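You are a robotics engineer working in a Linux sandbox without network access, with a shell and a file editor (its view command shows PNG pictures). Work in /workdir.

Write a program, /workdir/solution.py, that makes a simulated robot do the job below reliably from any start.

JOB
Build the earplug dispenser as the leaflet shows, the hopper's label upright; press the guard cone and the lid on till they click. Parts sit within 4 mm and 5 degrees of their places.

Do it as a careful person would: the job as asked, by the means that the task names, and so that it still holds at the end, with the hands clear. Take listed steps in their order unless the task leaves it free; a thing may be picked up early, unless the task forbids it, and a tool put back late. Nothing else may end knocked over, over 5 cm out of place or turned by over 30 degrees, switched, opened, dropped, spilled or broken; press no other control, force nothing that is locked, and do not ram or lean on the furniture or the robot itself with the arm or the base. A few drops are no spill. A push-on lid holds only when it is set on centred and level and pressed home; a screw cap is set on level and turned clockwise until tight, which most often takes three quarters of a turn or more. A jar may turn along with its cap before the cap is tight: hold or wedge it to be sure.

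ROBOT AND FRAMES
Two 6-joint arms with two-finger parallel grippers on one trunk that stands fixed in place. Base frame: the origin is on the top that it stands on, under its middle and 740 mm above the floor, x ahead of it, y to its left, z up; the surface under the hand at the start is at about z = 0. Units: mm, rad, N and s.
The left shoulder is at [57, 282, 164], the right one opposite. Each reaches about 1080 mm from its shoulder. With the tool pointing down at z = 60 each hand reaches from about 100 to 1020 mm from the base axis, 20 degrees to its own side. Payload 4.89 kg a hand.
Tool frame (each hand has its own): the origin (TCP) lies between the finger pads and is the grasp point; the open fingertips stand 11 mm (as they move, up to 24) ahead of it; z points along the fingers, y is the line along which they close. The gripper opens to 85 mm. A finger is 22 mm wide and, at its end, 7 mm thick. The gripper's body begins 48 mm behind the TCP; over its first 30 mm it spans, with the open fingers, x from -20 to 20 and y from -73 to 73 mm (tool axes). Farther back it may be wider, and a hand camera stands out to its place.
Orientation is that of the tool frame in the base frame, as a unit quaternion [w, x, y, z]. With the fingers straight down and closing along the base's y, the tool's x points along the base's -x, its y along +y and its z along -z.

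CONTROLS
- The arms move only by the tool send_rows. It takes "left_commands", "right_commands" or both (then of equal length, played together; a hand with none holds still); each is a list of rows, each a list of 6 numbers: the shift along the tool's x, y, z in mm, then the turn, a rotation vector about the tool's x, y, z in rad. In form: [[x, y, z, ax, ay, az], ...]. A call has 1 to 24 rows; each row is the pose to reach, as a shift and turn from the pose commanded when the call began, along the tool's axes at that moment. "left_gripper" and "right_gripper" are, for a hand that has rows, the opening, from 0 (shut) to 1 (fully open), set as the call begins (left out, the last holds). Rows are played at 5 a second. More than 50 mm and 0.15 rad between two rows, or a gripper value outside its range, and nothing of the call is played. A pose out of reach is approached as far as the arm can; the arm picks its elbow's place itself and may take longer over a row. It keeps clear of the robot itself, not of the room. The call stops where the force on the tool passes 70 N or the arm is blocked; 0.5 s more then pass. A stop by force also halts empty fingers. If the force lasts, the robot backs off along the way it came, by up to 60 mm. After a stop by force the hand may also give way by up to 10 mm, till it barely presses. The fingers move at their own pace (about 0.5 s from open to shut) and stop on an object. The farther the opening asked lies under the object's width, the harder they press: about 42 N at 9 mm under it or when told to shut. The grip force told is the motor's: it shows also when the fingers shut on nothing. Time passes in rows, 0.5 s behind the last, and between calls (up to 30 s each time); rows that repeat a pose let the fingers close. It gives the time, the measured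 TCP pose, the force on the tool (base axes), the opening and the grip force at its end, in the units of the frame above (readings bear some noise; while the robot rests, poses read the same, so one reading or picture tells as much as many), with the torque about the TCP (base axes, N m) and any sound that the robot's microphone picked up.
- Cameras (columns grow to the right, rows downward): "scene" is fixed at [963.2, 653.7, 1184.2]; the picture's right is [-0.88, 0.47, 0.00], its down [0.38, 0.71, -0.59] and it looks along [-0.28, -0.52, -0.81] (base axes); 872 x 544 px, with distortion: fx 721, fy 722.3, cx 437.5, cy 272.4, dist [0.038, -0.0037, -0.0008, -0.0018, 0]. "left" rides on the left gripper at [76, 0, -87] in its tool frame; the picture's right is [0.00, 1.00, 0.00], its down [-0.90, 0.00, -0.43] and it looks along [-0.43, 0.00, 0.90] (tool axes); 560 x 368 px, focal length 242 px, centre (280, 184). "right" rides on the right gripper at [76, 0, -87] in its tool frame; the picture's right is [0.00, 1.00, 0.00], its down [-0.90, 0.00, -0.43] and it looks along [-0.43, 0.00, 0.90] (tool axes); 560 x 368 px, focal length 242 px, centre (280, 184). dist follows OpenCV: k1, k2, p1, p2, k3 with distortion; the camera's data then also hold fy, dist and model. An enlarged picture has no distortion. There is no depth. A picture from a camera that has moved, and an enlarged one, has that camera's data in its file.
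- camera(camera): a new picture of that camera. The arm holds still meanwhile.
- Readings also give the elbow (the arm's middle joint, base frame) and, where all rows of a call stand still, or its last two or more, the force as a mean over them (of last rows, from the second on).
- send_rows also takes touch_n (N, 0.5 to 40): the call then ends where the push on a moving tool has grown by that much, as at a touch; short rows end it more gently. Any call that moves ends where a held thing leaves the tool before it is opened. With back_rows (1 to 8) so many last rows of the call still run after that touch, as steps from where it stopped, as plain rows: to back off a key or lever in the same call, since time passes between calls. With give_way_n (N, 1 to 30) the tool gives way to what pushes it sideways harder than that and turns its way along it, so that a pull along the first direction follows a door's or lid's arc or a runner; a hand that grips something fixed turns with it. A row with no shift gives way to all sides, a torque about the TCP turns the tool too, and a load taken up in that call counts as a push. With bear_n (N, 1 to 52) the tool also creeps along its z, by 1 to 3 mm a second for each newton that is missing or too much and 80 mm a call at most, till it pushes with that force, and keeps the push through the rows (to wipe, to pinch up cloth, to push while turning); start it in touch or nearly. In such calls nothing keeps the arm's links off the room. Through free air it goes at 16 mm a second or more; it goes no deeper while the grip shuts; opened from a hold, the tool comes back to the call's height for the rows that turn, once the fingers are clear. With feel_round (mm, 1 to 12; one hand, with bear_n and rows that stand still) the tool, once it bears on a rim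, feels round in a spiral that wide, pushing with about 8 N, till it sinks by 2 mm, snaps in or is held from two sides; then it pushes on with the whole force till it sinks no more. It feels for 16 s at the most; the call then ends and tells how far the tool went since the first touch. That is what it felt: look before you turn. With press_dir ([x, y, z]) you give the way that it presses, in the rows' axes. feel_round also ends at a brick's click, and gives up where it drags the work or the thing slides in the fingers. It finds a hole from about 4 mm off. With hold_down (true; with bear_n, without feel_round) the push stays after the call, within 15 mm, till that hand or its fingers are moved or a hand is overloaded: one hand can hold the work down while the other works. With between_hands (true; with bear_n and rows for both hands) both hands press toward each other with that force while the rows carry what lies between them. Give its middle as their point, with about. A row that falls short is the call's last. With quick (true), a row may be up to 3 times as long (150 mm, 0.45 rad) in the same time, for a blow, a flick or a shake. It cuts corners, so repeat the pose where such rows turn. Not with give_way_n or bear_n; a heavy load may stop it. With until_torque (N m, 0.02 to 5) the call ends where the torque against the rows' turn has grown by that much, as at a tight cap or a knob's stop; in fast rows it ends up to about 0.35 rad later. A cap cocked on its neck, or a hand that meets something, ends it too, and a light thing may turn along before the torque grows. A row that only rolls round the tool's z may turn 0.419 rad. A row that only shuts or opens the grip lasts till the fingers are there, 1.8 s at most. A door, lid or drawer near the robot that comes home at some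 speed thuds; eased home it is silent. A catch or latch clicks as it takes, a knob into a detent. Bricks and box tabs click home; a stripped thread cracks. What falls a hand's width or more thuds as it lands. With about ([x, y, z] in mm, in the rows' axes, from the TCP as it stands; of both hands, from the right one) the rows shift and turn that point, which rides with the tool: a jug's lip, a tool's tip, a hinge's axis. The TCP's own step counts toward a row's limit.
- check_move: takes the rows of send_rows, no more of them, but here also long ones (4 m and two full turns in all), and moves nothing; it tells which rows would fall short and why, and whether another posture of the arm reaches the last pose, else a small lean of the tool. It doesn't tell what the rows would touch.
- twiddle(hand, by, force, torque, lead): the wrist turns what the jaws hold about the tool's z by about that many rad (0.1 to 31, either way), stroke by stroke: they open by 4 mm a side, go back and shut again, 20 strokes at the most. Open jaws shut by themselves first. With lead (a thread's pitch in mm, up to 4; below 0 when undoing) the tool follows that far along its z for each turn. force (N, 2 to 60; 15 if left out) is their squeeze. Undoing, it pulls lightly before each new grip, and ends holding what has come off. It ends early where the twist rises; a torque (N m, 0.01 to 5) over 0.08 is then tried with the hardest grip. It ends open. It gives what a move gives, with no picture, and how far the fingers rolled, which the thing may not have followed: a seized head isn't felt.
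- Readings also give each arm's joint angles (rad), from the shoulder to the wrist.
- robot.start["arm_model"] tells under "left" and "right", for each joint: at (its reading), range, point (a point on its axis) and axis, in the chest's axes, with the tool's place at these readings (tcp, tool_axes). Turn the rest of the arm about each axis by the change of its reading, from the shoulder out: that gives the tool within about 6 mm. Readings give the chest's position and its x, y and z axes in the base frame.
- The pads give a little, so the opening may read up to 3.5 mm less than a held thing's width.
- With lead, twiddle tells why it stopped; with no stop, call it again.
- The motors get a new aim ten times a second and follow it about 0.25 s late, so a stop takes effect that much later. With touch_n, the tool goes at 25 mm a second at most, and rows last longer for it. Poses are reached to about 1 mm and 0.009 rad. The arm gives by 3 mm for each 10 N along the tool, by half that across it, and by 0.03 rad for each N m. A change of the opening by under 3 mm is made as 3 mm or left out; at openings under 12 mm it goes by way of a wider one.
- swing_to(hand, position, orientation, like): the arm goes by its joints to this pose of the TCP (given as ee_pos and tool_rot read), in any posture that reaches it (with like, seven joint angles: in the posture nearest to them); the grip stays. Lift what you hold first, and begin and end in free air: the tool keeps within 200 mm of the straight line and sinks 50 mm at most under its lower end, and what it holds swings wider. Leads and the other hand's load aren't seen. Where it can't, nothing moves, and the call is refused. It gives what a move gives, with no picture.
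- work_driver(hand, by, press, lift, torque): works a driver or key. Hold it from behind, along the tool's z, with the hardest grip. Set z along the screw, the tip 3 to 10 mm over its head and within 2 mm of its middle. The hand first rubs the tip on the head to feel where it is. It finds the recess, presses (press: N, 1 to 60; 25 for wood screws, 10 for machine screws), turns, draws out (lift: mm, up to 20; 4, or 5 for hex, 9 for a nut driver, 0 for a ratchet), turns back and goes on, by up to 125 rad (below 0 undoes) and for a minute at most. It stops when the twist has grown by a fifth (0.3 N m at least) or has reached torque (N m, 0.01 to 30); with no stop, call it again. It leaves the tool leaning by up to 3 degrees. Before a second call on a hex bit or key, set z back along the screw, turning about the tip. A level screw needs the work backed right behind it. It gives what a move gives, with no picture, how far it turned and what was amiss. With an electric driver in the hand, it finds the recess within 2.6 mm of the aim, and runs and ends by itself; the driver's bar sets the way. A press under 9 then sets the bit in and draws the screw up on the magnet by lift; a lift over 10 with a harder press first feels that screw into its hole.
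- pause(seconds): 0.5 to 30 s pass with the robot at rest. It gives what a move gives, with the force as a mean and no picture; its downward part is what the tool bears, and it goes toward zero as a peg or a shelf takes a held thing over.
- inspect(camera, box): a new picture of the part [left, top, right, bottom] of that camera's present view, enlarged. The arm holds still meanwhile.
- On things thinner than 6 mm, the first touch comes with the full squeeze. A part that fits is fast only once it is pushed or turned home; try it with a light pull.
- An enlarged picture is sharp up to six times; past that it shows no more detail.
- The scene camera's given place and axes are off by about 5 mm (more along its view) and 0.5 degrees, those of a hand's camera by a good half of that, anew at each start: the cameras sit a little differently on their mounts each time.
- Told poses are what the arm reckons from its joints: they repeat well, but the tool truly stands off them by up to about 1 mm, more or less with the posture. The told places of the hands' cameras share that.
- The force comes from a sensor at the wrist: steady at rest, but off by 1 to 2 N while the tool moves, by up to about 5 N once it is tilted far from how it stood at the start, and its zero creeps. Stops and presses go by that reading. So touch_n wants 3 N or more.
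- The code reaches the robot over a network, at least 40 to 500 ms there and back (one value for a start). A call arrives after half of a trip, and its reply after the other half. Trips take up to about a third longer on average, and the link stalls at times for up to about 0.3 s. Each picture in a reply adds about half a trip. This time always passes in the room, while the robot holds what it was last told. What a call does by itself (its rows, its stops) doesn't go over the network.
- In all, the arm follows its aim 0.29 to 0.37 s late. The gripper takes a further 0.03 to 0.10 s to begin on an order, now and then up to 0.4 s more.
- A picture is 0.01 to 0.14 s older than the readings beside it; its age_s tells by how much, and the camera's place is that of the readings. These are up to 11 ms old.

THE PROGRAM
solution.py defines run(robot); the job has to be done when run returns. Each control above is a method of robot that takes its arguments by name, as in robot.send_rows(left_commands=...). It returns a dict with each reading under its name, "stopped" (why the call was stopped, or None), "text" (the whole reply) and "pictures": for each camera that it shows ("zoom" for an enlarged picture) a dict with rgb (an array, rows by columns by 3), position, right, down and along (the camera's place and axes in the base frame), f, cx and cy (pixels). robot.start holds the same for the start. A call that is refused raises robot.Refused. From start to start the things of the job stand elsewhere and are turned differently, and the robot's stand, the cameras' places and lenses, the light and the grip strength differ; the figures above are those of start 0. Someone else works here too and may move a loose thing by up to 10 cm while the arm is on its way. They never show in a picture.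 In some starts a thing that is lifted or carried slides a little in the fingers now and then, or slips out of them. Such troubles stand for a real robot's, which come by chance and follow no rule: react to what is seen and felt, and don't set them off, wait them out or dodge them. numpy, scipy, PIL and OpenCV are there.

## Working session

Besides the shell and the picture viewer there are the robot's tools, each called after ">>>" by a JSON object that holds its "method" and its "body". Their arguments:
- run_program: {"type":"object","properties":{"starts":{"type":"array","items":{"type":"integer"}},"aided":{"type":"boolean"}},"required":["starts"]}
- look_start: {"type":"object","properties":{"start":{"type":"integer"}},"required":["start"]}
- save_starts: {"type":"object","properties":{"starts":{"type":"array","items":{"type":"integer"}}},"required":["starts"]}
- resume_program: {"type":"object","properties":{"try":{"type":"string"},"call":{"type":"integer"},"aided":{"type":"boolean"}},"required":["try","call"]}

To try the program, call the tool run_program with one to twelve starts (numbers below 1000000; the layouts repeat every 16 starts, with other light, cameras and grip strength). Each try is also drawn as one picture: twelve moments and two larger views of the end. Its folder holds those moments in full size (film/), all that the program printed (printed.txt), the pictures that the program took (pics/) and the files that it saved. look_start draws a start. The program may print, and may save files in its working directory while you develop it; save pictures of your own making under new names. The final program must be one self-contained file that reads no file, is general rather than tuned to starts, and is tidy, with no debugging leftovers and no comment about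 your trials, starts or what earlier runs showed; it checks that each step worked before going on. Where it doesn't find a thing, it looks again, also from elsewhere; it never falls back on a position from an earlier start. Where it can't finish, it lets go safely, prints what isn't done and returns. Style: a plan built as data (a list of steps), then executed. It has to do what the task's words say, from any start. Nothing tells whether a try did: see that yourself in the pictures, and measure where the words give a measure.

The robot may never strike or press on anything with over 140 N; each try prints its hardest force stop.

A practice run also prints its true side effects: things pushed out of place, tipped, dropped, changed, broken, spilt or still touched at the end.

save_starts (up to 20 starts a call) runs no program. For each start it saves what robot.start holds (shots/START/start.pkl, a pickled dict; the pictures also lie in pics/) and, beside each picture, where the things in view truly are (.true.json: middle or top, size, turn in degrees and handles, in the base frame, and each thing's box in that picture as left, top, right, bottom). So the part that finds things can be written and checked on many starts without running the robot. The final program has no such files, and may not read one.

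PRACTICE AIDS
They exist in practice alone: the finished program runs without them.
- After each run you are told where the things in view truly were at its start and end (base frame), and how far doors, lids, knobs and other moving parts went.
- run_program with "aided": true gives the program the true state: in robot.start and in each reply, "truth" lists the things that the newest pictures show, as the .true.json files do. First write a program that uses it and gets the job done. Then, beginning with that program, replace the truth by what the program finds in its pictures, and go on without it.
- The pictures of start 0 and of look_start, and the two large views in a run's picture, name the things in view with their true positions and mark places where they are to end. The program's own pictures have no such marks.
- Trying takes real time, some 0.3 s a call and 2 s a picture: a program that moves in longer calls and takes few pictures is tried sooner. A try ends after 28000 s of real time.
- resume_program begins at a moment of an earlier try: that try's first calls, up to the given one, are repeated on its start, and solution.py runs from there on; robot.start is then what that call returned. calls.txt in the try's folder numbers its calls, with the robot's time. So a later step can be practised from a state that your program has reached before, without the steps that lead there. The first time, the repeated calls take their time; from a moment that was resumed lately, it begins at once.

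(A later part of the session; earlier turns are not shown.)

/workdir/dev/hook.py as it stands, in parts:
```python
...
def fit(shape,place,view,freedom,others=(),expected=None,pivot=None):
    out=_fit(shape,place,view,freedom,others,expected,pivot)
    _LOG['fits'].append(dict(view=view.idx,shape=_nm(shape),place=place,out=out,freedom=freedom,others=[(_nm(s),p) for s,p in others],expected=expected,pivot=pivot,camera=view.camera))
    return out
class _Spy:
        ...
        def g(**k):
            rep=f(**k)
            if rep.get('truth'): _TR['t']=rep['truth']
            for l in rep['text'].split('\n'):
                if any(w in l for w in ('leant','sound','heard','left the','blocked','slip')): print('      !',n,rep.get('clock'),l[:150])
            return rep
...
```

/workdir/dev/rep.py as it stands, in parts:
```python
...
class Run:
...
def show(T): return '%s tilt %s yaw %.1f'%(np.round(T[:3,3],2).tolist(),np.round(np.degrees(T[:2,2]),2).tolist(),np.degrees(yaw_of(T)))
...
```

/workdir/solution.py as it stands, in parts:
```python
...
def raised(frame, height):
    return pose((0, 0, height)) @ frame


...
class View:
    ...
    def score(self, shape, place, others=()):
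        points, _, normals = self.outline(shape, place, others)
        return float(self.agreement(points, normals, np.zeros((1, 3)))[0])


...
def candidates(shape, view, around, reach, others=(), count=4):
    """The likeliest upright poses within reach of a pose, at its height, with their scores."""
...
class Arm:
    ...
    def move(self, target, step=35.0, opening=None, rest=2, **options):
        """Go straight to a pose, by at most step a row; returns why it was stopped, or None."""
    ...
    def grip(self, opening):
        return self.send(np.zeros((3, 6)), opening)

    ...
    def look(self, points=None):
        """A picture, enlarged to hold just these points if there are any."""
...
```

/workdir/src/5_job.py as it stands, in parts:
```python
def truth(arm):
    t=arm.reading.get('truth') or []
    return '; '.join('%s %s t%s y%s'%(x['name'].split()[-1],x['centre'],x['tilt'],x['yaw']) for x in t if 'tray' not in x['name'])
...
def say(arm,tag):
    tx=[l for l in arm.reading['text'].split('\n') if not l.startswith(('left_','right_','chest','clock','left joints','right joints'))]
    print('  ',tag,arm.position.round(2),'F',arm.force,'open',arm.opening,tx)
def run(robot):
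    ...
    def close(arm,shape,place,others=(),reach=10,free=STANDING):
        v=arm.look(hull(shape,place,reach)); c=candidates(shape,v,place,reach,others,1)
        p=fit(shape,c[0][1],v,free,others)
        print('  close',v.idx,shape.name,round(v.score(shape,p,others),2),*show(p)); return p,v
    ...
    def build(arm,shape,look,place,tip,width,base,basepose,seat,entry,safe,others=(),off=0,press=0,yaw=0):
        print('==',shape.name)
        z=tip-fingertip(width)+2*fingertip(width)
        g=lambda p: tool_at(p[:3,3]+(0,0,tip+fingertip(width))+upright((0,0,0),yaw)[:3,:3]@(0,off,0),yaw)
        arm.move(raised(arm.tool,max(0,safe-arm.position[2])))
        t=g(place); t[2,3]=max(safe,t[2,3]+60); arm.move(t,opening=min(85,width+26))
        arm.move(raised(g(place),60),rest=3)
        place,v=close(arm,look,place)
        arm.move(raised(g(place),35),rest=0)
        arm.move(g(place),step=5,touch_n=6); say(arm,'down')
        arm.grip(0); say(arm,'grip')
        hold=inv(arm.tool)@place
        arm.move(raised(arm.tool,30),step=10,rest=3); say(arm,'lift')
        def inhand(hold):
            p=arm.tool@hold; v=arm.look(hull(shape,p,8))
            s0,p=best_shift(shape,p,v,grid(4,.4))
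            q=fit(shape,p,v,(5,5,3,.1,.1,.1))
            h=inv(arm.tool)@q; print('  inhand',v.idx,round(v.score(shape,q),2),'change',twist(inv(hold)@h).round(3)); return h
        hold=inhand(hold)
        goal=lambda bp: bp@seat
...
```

>>> {"method": "run_program", "body": {"starts": [0], "aided": true}}

```text
start 0: the program crashed; ended at 71 s after 33 calls; force stops 0; side effects: none; picture: runs/007_start0/film.png
truly, at the start (base frame, mm): dispenser foot middle [502.0, -23.0, 18.0], turned -25.0 degrees; dispenser leg middle [567.0, -385.0, 49.0], turned 95.0 degrees; dispenser leg middle [562.0, -325.0, 49.0], turned 95.0 degrees; dispenser leg middle [556.0, -266.0, 49.0], turned 95.0 degrees; catch dish middle [470.0, -257.0, 16.0], turned 95.0 degrees; wheel housing middle [409.0, -365.0, 32.0], turned 95.0 degrees; metering wheel middle [545.0, 206.0, 18.0], turned 87.0 degrees; clear hopper middle [441.0, 334.0, 52.0], turned -44.0 degrees; guard cone middle [551.0, 315.0, 18.0], turned 87.0 degrees; hopper lid middle [426.0, 211.0, 21.0], turned 87.0 degrees; hopper tray middle [478.0, 264.0, 6.0], turned 87.0 degrees; leg tray middle [476.0, -318.0, 12.0], turned 95.0 degrees; leaflet middle [189.0, -82.0, 133.0], turned 87.0 degrees
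truly, at the end (base frame, mm): dispenser foot middle [505.0, -25.0, 18.0], turned -26.0 degrees; dispenser leg middle [567.0, -385.0, 49.0], turned 95.0 degrees; dispenser leg middle [562.0, -325.0, 49.0], turned 95.0 degrees; dispenser leg middle [556.0, -266.0, 49.0], turned 95.0 degrees; catch dish middle [419.0, -254.0, 16.0], turned 97.0 degrees; wheel housing middle [409.0, -365.0, 32.0], turned 95.0 degrees; metering wheel middle [545.0, 206.0, 18.0], turned 87.0 degrees; clear hopper middle [441.0, 334.0, 52.0], turned -44.0 degrees; guard cone middle [551.0, 315.0, 18.0], turned 87.0 degrees; hopper lid middle [426.0, 211.0, 21.0], turned 87.0 degrees; hopper tray middle [478.0, 264.0, 6.0], turned 87.0 degrees; leg tray middle [476.0, -318.0, 12.0], turned 95.0 degrees; leaflet middle [191.0, -83.0, 133.0], turned 88.0 degrees
lt [-0.07, 0.34] yaw -25.6
mount [-1.9901e+00 -2.1764e+00  3.5239e+00  7.4000e-03 -3.0000e-04  6.0000e-04] [502.46, -23.2, 0.12] tilt [0.01, -0.02] yaw -25.7
catch dish [(0.97, [469.9, -256.5]), (0.6, [480.4, -257.7])]
wheel housing [(0.72, [419.9, -363.8])]
leg [(0.61, [556.9, -265.6]), (0.56, [412.3, -337.5]), (0.52, [562.5, -325.1]), (0.44, [568.0, -385.0])]
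== catch dish
  close 7 catch dish 0.83 [469.69, -256.4, 4.14] tilt [-0.04, 0.0] yaw -0.0
   down [ 470.2 -256.1   33.6] F [0.  0.1 0.9] open 85.2 []
   grip [ 470.2 -256.1   33.5] F [0.3 0.  0.6] open 0.0 []
   lift [ 470.3 -256.3   63.6] F [0.2 0.3 0.3] open 0.0 []
  inhand 8 0.09 change [-4.259  3.731 -0.037  0.007  0.016 -0.   ]
   carried [507.3 -26.1 159.3] F [0.  0.3 0. ] open 0.0 []
  close 9 foot 0.85 [502.45, -23.05, -0.12] tilt [-0.07, 0.03] yaw -25.6
  inhand 10 0.04 change [-4.069e+00 -4.510e-01 -3.460e-01 -4.000e-03  2.600e-02  0.000e+00]
   mouth [509.5 -25.2  52.6] F [-0.2  0.   0.7] open 0.0 []
   off [-0.504 -0.747  0.492  0.005 -0.004 -0.   ]
   touch [510.8 -26.   38.4] F [-1.6  0.7  3.3] open 0.0 []
   seat [0.74, 0.38, 8.47] tilt [-0.04, -0.19] yaw 25.6
    foot [502.0, -23.0, 18.0] t0 y-25.0; leg [567.0, -385.0, 49.0] t0 y95.0; leg [562.0, -325.0, 49.0] t0 y95.0; leg [556.0, -266.0, 49.0] t0 y95.0; dish [419.0, -254.0, 16.0] t0 y97.0; housing [409.0, -365.0, 32.0] t0 y95.0; wheel [545.0, 206.0, 18.0] t0 y87.0; hopper [441.0, 334.0, 52.0] t0 y-44.0; cone [551.0, 315.0, 18.0] t0 y87.0; lid [426.0, 211.0, 21.0] t0 y87.0; leaflet [191.0, -83.0, 133.0] t0 y88.0
   open [510.4 -26.5  37.6] F [-0.5  0.4 -0.1] open 68.8 []
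Traceback (most recent call last):
  File "solution.py", line 639, in run
    try: _run(_Spy(robot))
         ~~~~^^^^^^^^^^^^^
  File "solution.py", line 592, in run
    foot,d=build(R,DISH,DISH,dish,10,58,FOOT,foot,pose((0,0,14.2)),4,130)
           ~~~~~^^^^^^^^^^^^^^^^^^^^^^^^^^^^^^^^^^^^^^^^^^^^^^^^^^^^^^^^^
  File "solution.py", line 589, in build
    placed,v=close(arm,shape,placed,[(base,basepose),*others],free=LEANING,reach=6)
             ~~~~~^^^^^^^^^^^^^^^^^^^^^^^^^^^^^^^^^^^^^^^^^^^^^^^^^^^^^^^^^^^^^^^^^
  File "solution.py", line 533, in close
    p=fit(shape,c[0][1],v,free,others)
                ~^^^
IndexError: list index out of range
```

```bash
cd /workdir; python3 - <<'EOF'
s=open('/workdir/src/5_job.py').read()
old=s[s.index("        arm.move(raised(g(place),60),rest=3)"):s.index("        hold=inv(arm.tool)@place")]
new="""        for k in range(4):
            arm.move(raised(g(place),60),rest=3,opening=min(85,width+26))
            place,v=close(arm,look,place)
            if v.score(look,place)>.5:
                arm.move(raised(g(place),35),rest=0)
                arm.move(g(place),step=5,touch_n=6); say(arm,'down')
                arm.grip(0); say(arm,'grip')
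                if abs(arm.opening-width)<3.5 and arm.opening>1: break
                arm.grip(min(85,width+26))
            arm.move(raised(g(place),180),rest=3); print(truth(arm))
            place=candidates(look,arm.look(),place,120)[0][1]
"""
s=s.replace(old,new).replace("p=fit(shape,c[0][1],v,free,others)","p=fit(shape,c[0][1] if c else place,v,free,others)")
open('/workdir/src/5_job.py','w').write(s)
EOF
cat src/*.py dev/hook.py > solution.py
```

```text
(no output)
```

>>> {"method": "run_program", "body": {"starts": [0], "aided": true}}

```text
start 0: the program ran to its end; ended at 426 s after 202 calls; force stops 0; side effects: none; picture: runs/008_start0/film.png
truly, at the start (base frame, mm): dispenser foot middle [502.0, -23.0, 18.0], turned -25.0 degrees; dispenser leg middle [567.0, -385.0, 49.0], turned 95.0 degrees; dispenser leg middle [562.0, -325.0, 49.0], turned 95.0 degrees; dispenser leg middle [556.0, -266.0, 49.0], turned 95.0 degrees; catch dish middle [470.0, -257.0, 16.0], turned 95.0 degrees; wheel housing middle [409.0, -365.0, 32.0], turned 95.0 degrees; metering wheel middle [545.0, 206.0, 18.0], turned 87.0 degrees; clear hopper middle [441.0, 334.0, 52.0], turned -44.0 degrees; guard cone middle [551.0, 315.0, 18.0], turned 87.0 degrees; hopper lid middle [426.0, 211.0, 21.0], turned 87.0 degrees; hopper tray middle [478.0, 264.0, 6.0], turned 87.0 degrees; leg tray middle [476.0, -318.0, 12.0], turned 95.0 degrees; leaflet middle [189.0, -82.0, 133.0], turned 87.0 degrees
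truly, at the end (base frame, mm): dispenser foot middle [503.0, -23.0, 18.0], turned -26.0 degrees; dispenser leg middle [525.0, 27.0, 59.0], turned 94.0 degrees; dispenser leg middle [420.0, -197.0, 6.0], turned -85.0 degrees; dispenser leg middle [533.0, -70.0, 59.0], turned 94.0 degrees; catch dish middle [503.0, -24.0, 26.0], turned 103.0 degrees; wheel housing middle [487.0, -25.0, 110.0], turned 94.0 degrees; metering wheel middle [496.0, -24.0, 114.0], turned 93.0 degrees; clear hopper middle [489.0, -24.0, 161.0], turned -44.0 degrees; guard cone middle [492.0, -25.0, 142.0], turned 87.0 degrees; hopper lid middle [480.0, -25.0, 217.0], turned 83.0 degrees; leg tray middle [476.0, -318.0, 12.0], turned 95.0 degrees; hopper tray middle [478.0, 264.0, 6.0], turned 87.0 degrees; leaflet middle [207.0, -90.0, 133.0], turned 92.0 degrees
-23.0, 18.0] t0 y-26.0; leg [525.0, 27.0, 59.0] t2 y94.0; leg [420.0, -197.0, 6.0] t90 y-85.0; leg [533.0, -70.0, 59.0] t2 y94.0; dish [503.0, -24.0, 26.0] t0 y103.0; housing [487.0, -25.0, 110.0] t9 y94.0; wheel [496.0, -24.0, 114.0] t9 y93.0; hopper [490.0, -24.0, 161.0] t9 y-44.0; cone [492.0, -24.0, 142.0] t9 y87.0; lid [426.0, 211.0, 21.0] t0 y87.0; leaflet [207.0, -90.0, 133.0] t0 y92.0
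== lid
  close 54 lid 0.84 [425.62, 210.59, 3.78] tilt [0.3, -0.06] yaw 0.0
   down [425.9 210.8  42.6] F [ 0.3  0.5 -0.5] open 52.0 []
   grip [425.9 210.8  42.9] F [-0.1  0.4  0.4] open 26.0 []
   lift [425.5 211.   72.8] F [-0.7  1.  -1.6] open 26.0 []
  inhand 55 0.73 change [0.241 0.04  0.013 0.002 0.003 0.   ]
   carried [481.  -22.6 287.5] F [-0.5  0.9 -1. ] open 25.5 []
  close 56 hopper 0.77 [492.43, -26.82, 114.58] tilt [-5.81, 1.24] yaw 0.4
  inhand 57 0.74 change [-0.028 -0.038 -0.025 -0.002 -0.001 -0.   ]
   mouth [478.5 -23.4 252. ] F [-0.3  1.3 -0.9] open 25.5 []
   off [-0.798 -0.447  0.104  0.004  0.003  0.004]
   touch [479.7 -24.  241.9] F [-1.3  0.9  0.9] open 25.5 ["stopped in row 12 (left hand): the force on the tool changed by as much as was asked; the commanded pose now lies on the row's line, as far along as the tool got"]
   seat [0.61, 0.07, 88.86] tilt [-0.18, -0.37] yaw -0.3
    foot [502.0, -23.0, 18.0] t0 y-26.0; leg [526.0, 27.0, 59.0] t2 y94.0; leg [420.0, -197.0, 6.0] t90 y-85.0; leg [533.0, -70.0, 59.0] t2 y94.0; dish [503.0, -24.0, 26.0] t0 y103.0; housing [487.0, -25.0, 110.0] t9 y94.0; wheel [496.0, -24.0, 114.0] t9 y93.0; hopper [490.0, -24.0, 161.0] t9 y-44.0; cone [493.0, -24.0, 142.0] t9 y87.0; lid [482.0, -24.0, 220.0] t7 y83.0; leaflet [207.0, -90.0, 133.0] t0 y92.0
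      ! send_rows 412.6 heard: snap
   press [480.3 -24.5 238.1] F [-7.2  1.2 28.6] open 26.0 ['heard: snap']
   seat [1.05, -0.43, 85.01] tilt [-0.52, -0.24] yaw -0.5
   open [479.3 -24.4 239.1] F [ 0.   0.6 -0.8] open 36.5 []
  close 58 lid 0.85 [482.95, -25.12, 200.49] tilt [-8.95, -0.66] yaw 0.1
   rel [-0.72, -0.15, 86.44] tilt [-3.17, -1.87] yaw -0.5
    foot [503.0, -23.0, 18.0] t0 y-26.0; leg [525.0, 27.0, 59.0] t2 y94.0; leg [420.0, -197.0, 6.0] t90 y-85.0; leg [533.0, -70.0, 59.0] t2 y94.0; dish [503.0, -24.0, 26.0] t0 y103.0; housing [487.0, -25.0, 110.0] t9 y94.0; wheel [496.0, -24.0, 114.0] t9 y93.0; hopper [489.0, -24.0, 161.0] t9 y-44.0; cone [492.0, -25.0, 142.0] t9 y87.0; lid [480.0, -25.0, 217.0] t9 y83.0; leaflet [207.0, -90.0, 133.0] t0 y92.0
```

```bash
cd /workdir; grep -v "^    foot" runs/008_start0/printed.txt | cut -c1-170 | sed -n '22,200p'
```

```text
   open [502.8 -22.8  42.7] F [0.3 0.2 0.8] open 68.5 []
  close 11 catch dish 0.83 [502.84, -23.09, 14.3] tilt [-0.0, 0.13] yaw 0.5
   rel [0.47, -0.04, 14.16] tilt [0.13, 0.21] yaw 26.2
== leg
  close 12 leg 0.8 [567.34, -385.03, 4.83] tilt [-0.1, 0.14] yaw 0.0
   down [ 567.2 -385.1   85.4] F [-0.7 -0.3  0.9] open 38.5 []
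   grip [ 567.2 -385.1   85.6] F [-0.3  0.1  0.7] open 12.0 []
   lift [ 566.9 -385.   115.4] F [ 0.3 -0.1 -0.2] open 12.0 []
  inhand 13 0.84 change [ 0.18  -0.386 -0.837 -0.007  0.005  0.   ]
   carried [524.8  26.4 222.1] F [0.3 0.  0.1] open 12.0 []
  close 14 foot 0.78 [502.64, -22.93, 0.27] tilt [-0.09, 0.06] yaw -25.6
  inhand 15 0.84 change [ 0.656  0.008 -1.649 -0.005  0.011  0.   ]
   mouth [524.2  26.6 123.8] F [0.  1.1 0.4] open 12.0 []
   off [-0.315  0.172  0.128 -0.005 -0.     0.002]
   touch [525.3  26.9  95.4] F [0.  0.5 1.5] open 12.0 ["stopped in row 24 (right hand): the force on the tool changed by as much as was asked; the commanded pose now lie
   seat [0.23, 56.11, 11.91] tilt [0.3, 0.23] yaw 25.6
   open [525.2  26.9  95.3] F [-0.1  0.6  0.6] open 22.5 []
  close 16 leg 0.88 [525.45, 27.47, 13.51] tilt [0.72, 0.1] yaw -0.0
   rel [-1.21, 55.3, 13.26] tilt [0.71, 0.39] yaw 25.6
== leg
  close 17 leg 0.83 [561.71, -325.5, 4.88] tilt [-0.15, 0.07] yaw 0.0
   down [ 562.1 -325.2   85.7] F [-0.3 -0.2  1. ] open 38.5 []
   grip [ 562.1 -325.2   85.9] F [-0.4  0.4  1.1] open 12.0 []
   lift [ 562.2 -325.4  115.7] F [-0.4  0.1 -0.6] open 12.0 []
  inhand 18 0.72 change [ 0.068  0.377 -1.36  -0.003  0.01   0.   ]
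   carried [446.7 -27.  221. ] F [0.1 0.  0.1] open 12.0 []
  close 19 foot 0.69 [498.68, -23.34, 3.76] tilt [0.13, 0.09] yaw -27.2
  inhand 20 0.87 change [ 0.747  0.095 -2.012 -0.003  0.015  0.   ]
   mouth [440.9 -27.1 128.3] F [-0.7  0.   0.3] open 12.0 []
   off [ 0.216  0.378 -0.156  0.    -0.004  0.004]
   touch [441.  -26.4 117.9] F [-0.2  1.   1.4] open 12.0 ["stopped in row 11 (right hand): the force on the tool changed by as much as was asked; the commanded pose now 
   seat [-48.68, -27.74, 29.64] tilt [0.2, 0.1] yaw 27.6
   open [441.  -26.4 117.9] F [-0.3  0.8  0.6] open 22.5 []
  close 21 leg -0.04 [435.35, -26.6, 33.75] tilt [0.98, -0.09] yaw 0.5
   rel [-54.87, -31.9, 29.85] tilt [0.84, 0.23] yaw 27.6
== leg
  close 22 leg 0.87 [555.82, -265.21, 4.5] tilt [-0.04, -0.02] yaw -0.0
   down [ 556.1 -264.9   84.8] F [-0.1  0.6  1.1] open 38.5 []
   grip [ 556.1 -264.8   84.9] F [-0.1  0.6  1.4] open 12.0 []
   lift [ 555.9 -264.9  114.3] F [-0.2  0.2  0.2] open 12.0 []
  inhand 23 0.87 change [ 0.412  0.282 -1.163 -0.004  0.006  0.   ]
   carried [528.  -70.1 220.3] F [-0.1  0.3 -0.2] open 12.0 []
  close 24 foot 0.8 [500.87, -24.43, 3.66] tilt [0.45, -0.07] yaw -25.7
  inhand 25 0.89 change [ 0.335 -0.046 -0.901 -0.001  0.006 -0.   ]
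   mouth [531.7 -71.2 126.3] F [-0.3  0.7 -0.1] open 12.0 []
   off [-0.062  0.224  0.275 -0.001 -0.001 -0.004]
   touch [533.  -70.   95.1] F [1.8 2.6 3. ] open 12.0 []
   seat [49.46, -26.2, 9.29] tilt [-0.17, -0.25] yaw 25.8
   open [532.3 -70.7  93.9] F [-0.1 -0.3  0.4] open 22.5 []
  close 26 leg 0.78 [533.43, -69.29, 13.31] tilt [0.72, 0.11] yaw 0.1
   rel [48.74, -26.3, 9.95] tilt [0.17, 0.27] yaw 25.8
== wheel housing
  close 27 wheel housing 0.75 [419.69, -364.16, 3.92] tilt [0.06, 0.17] yaw -24.7
   down [ 419.7 -364.3   52. ] F [-0.1 -0.1  0.3] open 34.5 []
   grip [ 419.7 -364.4   52. ] F [-0.2 -0.1  1. ] open 8.0 []
   lift [ 419.2 -364.2   81.9] F [ 0.   0.2 -0.7] open 8.0 []
  inhand 28 0.74 change [ 0.252  0.028  0.295  0.001 -0.002 -0.   ]
   carried [501.2 -24.3 195.7] F [-0.3  0.2 -0.3] open 8.0 []
  close 29 foot 0.87 [502.26, -22.85, -0.27] tilt [0.34, 0.01] yaw -23.3
  inhand 30 0.72 change [-0.252  0.076 -0.186  0.002  0.006  0.007]
   mouth [503.4 -23.5 155.8] F [ 0.3  0.3 -0.2] open 8.0 []
   off [ 0.575  0.409 -0.887  0.009 -0.002  0.004]
   touch [502.8 -23.3 135.4] F [-0.5 -0.2  0.5] open 8.0 ["stopped in row 18 (right hand): the force on the tool changed by as much as was asked; the commanded pose now l
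   seat [0.05, -0.23, 87.7] tilt [-0.01, 0.05] yaw 0.2
   open [502.8 -23.3 135.4] F [-0.2  0.2  0.2] open 17.5 []
  close 31 wheel housing 0.59 [497.72, -23.39, 85.18] tilt [-0.89, 0.17] yaw -25.1
   rel [-4.42, -2.51, 85.43] tilt [-1.2, -0.34] yaw -1.8
metering wheel [(0.84, [538.2, 207.1]), (0.29, [514.3, 223.6]), (0.29, [511.3, 198.5]), (0.23, [555.5, 223.2])]
guard cone [(0.58, [543.7, 315.8])]
hopper [(0.76, [434.6, 335.9]), (0.58, [423.7, 229.5]), (0.44, [420.0, 219.2]), (0.41, [522.2, 223.7])]
lid [(0.93, [419.4, 212.8])]
  close 36 foot 0.91 [497.22, -22.77, -3.71] tilt [-0.01, -0.08] yaw -27.1
  close 37 foot 0.71 [500.3, -27.32, -3.76] tilt [0.37, 0.3] yaw -25.8
  close 38 foot 0.59 [501.09, -18.9, -3.4] tilt [0.74, -0.37] yaw -31.4
mount [-3.5580e-01  3.9161e+00 -1.4736e+00 -5.1000e-03 -3.0000e-04 -1.0000e-04] [501.86, -23.23, -0.36] tilt [0.33, 0.01] yaw -25.8
== metering wheel
  close 39 metering wheel 0.92 [545.4, 205.26, 3.99] tilt [0.29, 0.02] yaw 26.8
   down [545.9 205.8  42.9] F [-0.4  0.6  0.1] open 48.5 []
   grip [545.9 205.6  43.1] F [-0.1  0.9  0.1] open 22.0 []
   lift [545.5 205.8  72.8] F [ 0.   0.6 -1.1] open 22.0 []
  inhand 40 0.83 change [ 0.455  0.067  0.207  0.002 -0.003 -0.002]
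   carried [495.8 -23.4 219.6] F [ 0.5  1.3 -0.8] open 22.0 []
  close 41 wheel housing 0.69 [497.99, -23.13, 84.26] tilt [-1.54, -0.82] yaw -26.1
  inhand 42 0.83 change [-0.086 -0.003 -0.15   0.002  0.006 -0.002]
   mouth [496.5 -23.7 182.7] F [-0.2  0.7 -0.3] open 22.0 []
   off [ 0.218 -0.038  0.1    0.    -0.002  0.006]
   touch [496.1 -24.  139.3] F [-0.4  0.6  1.5] open 22.0 ["stopped in row 10 (left hand): the force on the tool changed by as much as was asked; the commanded pose now l
   seat [-0.03, -0.36, 16.02] tilt [-0.07, 0.08] yaw 59.9
   open [496.2 -24.  139.3] F [ 0.2  0.5 -0.3] open 31.5 []
  close 43 metering wheel 0.92 [499.02, -23.85, 100.66] tilt [-8.15, -0.54] yaw 33.0
   rel [1.53, 0.21, 16.37] tilt [-6.06, -2.66] yaw 59.2
== guard cone
  close 44 guard cone 0.87 [550.79, 315.17, 3.92] tilt [0.37, 0.01] yaw 0.0
   down [551.2 315.4  41.7] F [-0.5  0.3 -0.2] open 43.5 []
   grip [551.2 315.4  42. ] F [-0.5  0.4  0.5] open 18.0 []
   lift [551.1 315.3  71.9] F [ 0.2  0.4 -1.4] open 18.0 []
  inhand 45 0.72 change [ 0.55   0.169  0.005  0.002  0.    -0.   ]
   carried [496.3 -24.5 218.1] F [ 0.8  1.2 -0.8] open 18.0 []
  close 46 wheel housing 0.76 [499.04, -23.7, 84.39] tilt [-2.78, -0.45] yaw -26.1
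  inhand 47 0.73 change [ 0.019 -0.034 -0.045 -0.     0.001  0.   ]
   mouth [494.6 -24.3 181.7] F [-0.1  0.4 -0.6] open 18.0 []
   off [ 0.007  0.081  0.011 -0.001 -0.    -0.002]
   touch [494.6 -24.6 169.1] F [-0.7  1.   3.3] open 18.0 ["stopped in row 14 (left hand): the force on the tool changed by as much as was asked; the commanded pose now l
   seat [0.49, -0.2, 46.71] tilt [-0.34, -0.1] yaw 26.5
      ! send_rows 334.3 heard: snap
   press [493.9 -25.3 163.7] F [-10.1   2.1  28.5] open 18.0 ['heard: snap']
   seat [0.02, -1.43, 41.36] tilt [-0.44, 0.1] yaw 26.5
   open [492.9 -25.4 164.9] F [ 0.4  0.7 -0.4] open 28.5 []
  close 48 guard cone 0.71 [494.74, -24.46, 127.21] tilt [-6.57, -0.74] yaw 0.3
   rel [-1.8, -1.35, 42.98] tilt [-3.28, -1.94] yaw 26.5
== hopper
  close 49 hopper 0.71 [440.54, 334.06, 3.63] tilt [0.26, -0.09] yaw -0.0
   down [441.2 375.2  92.9] F [ 0.2  1.1 -0.3] open 28.5 []
   grip [441.1 375.2  93. ] F [-0.4  0.8 -0.3] open 4.5 []
   lift [440.4 375.2 122.3] F [-0.6  1.1 -1.7] open 4.5 []
  inhand 50 0.73 change [8.80e-01 1.17e+00 4.21e-01 0.00e+00 1.00e-03 0.00e+00]
   carried [491.9  15.9 278.6] F [-0.1  1.1 -1.3] open 4.5 []
  close 51 wheel housing 0.74 [500.1, -24.74, 83.92] tilt [-4.82, 0.43] yaw -26.5
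  inhand 52 0.68 change [-0.08   0.049 -0.06   0.001  0.001 -0.   ]
   mouth [488.4  16.1 219.8] F [ 0.1  0.5 -0.9] open 4.5 []
   off [-0.731  0.181  0.047  0.002 -0.004  0.002]
   touch [489.8  16.1 203.9] F [-0.5  0.9  0.7] open 4.5 ["stopped in row 16 (left hand): the force on the tool changed by as much as was asked; the commanded pose now li
   seat [2.34, 0.56, 32.01] tilt [-0.92, -0.21] yaw 27.0
   open [489.8  16.2 203.9] F [ 0.   0.6 -1. ] open 12.8 []
  close 53 hopper 0.61 [493.48, -24.58, 114.44] tilt [-5.35, 0.76] yaw 0.5
   rel [-3.58, -1.86, 30.96] tilt [-0.62, 0.06] yaw 27.0
== lid
  close 54 lid 0.84 [425.62, 210.59, 3.78] tilt [0.3, -0.06] yaw 0.0
   down [425.9 210.8  42.6] F [ 0.3  0.5 -0.5] open 52.0 []
   grip [425.9 210.8  42.9] F [-0.1  0.4  0.4] open 26.0 []
   lift [425.5 211.   72.8] F [-0.7  1.  -1.6] open 26.0 []
  inhand 55 0.73 change [0.241 0.04  0.013 0.002 0.003 0.   ]
   carried [481.  -22.6 287.5] F [-0.5  0.9 -1. ] open 25.5 []
  close 56 hopper 0.77 [492.43, -26.82, 114.58] tilt [-5.81, 1.24] yaw 0.4
  inhand 57 0.74 change [-0.028 -0.038 -0.025 -0.002 -0.001 -0.   ]
   mouth [478.5 -23.4 252. ] F [-0.3  1.3 -0.9] open 25.5 []
   off [-0.798 -0.447  0.104  0.004  0.003  0.004]
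   touch [479.7 -24.  241.9] F [-1.3  0.9  0.9] open 25.5 ["stopped in row 12 (left hand): the force on the tool changed by as much as was asked; the commanded pose now l
   seat [0.61, 0.07, 88.86] tilt [-0.18, -0.37] yaw -0.3
      ! send_rows 412.6 heard: snap
   press [480.3 -24.5 238.1] F [-7.2  1.2 28.6] open 26.0 ['heard: snap']
   seat [1.05, -0.43, 85.01] tilt [-0.52, -0.24] yaw -0.5
   open [479.3 -24.4 239.1] F [ 0.   0.6 -0.8] open 36.5 []
  close 58 lid 0.85 [482.95, -25.12, 200.49] tilt [-8.95, -0.66] yaw 0.1
   rel [-0.72, -0.15, 86.44] tilt [-3.17, -1.87] yaw -0.5
```

```bash
cd /workdir; python3 dev/rep.py 8 19 24 20 38; python3 - <<'EOF'
import sys; sys.path.insert(0,'dev')
from rep import *
r=Run(8)
for f in r.fits:
    if f['view'] in(19,24): print(f['view'],show(f['place']),'->',show(f['out']))
EOF
```

```text
19 [500.14, -23.43, 0.27] tilt [-0.09, 0.06] yaw -27.2 -> [498.89, -23.41, 3.16] tilt [0.02, 0.1] yaw -27.2
19 [498.89, -23.41, 3.16] tilt [0.02, 0.1] yaw -27.2 -> [498.68, -23.34, 3.76] tilt [0.13, 0.09] yaw -27.2
24 [500.76, -24.91, 3.76] tilt [0.13, 0.09] yaw -25.3 -> [500.89, -24.46, 3.6] tilt [0.32, -0.03] yaw -25.6
24 [500.89, -24.46, 3.6] tilt [0.32, -0.03] yaw -25.6 -> [500.87, -24.43, 3.66] tilt [0.45, -0.07] yaw -25.7
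```

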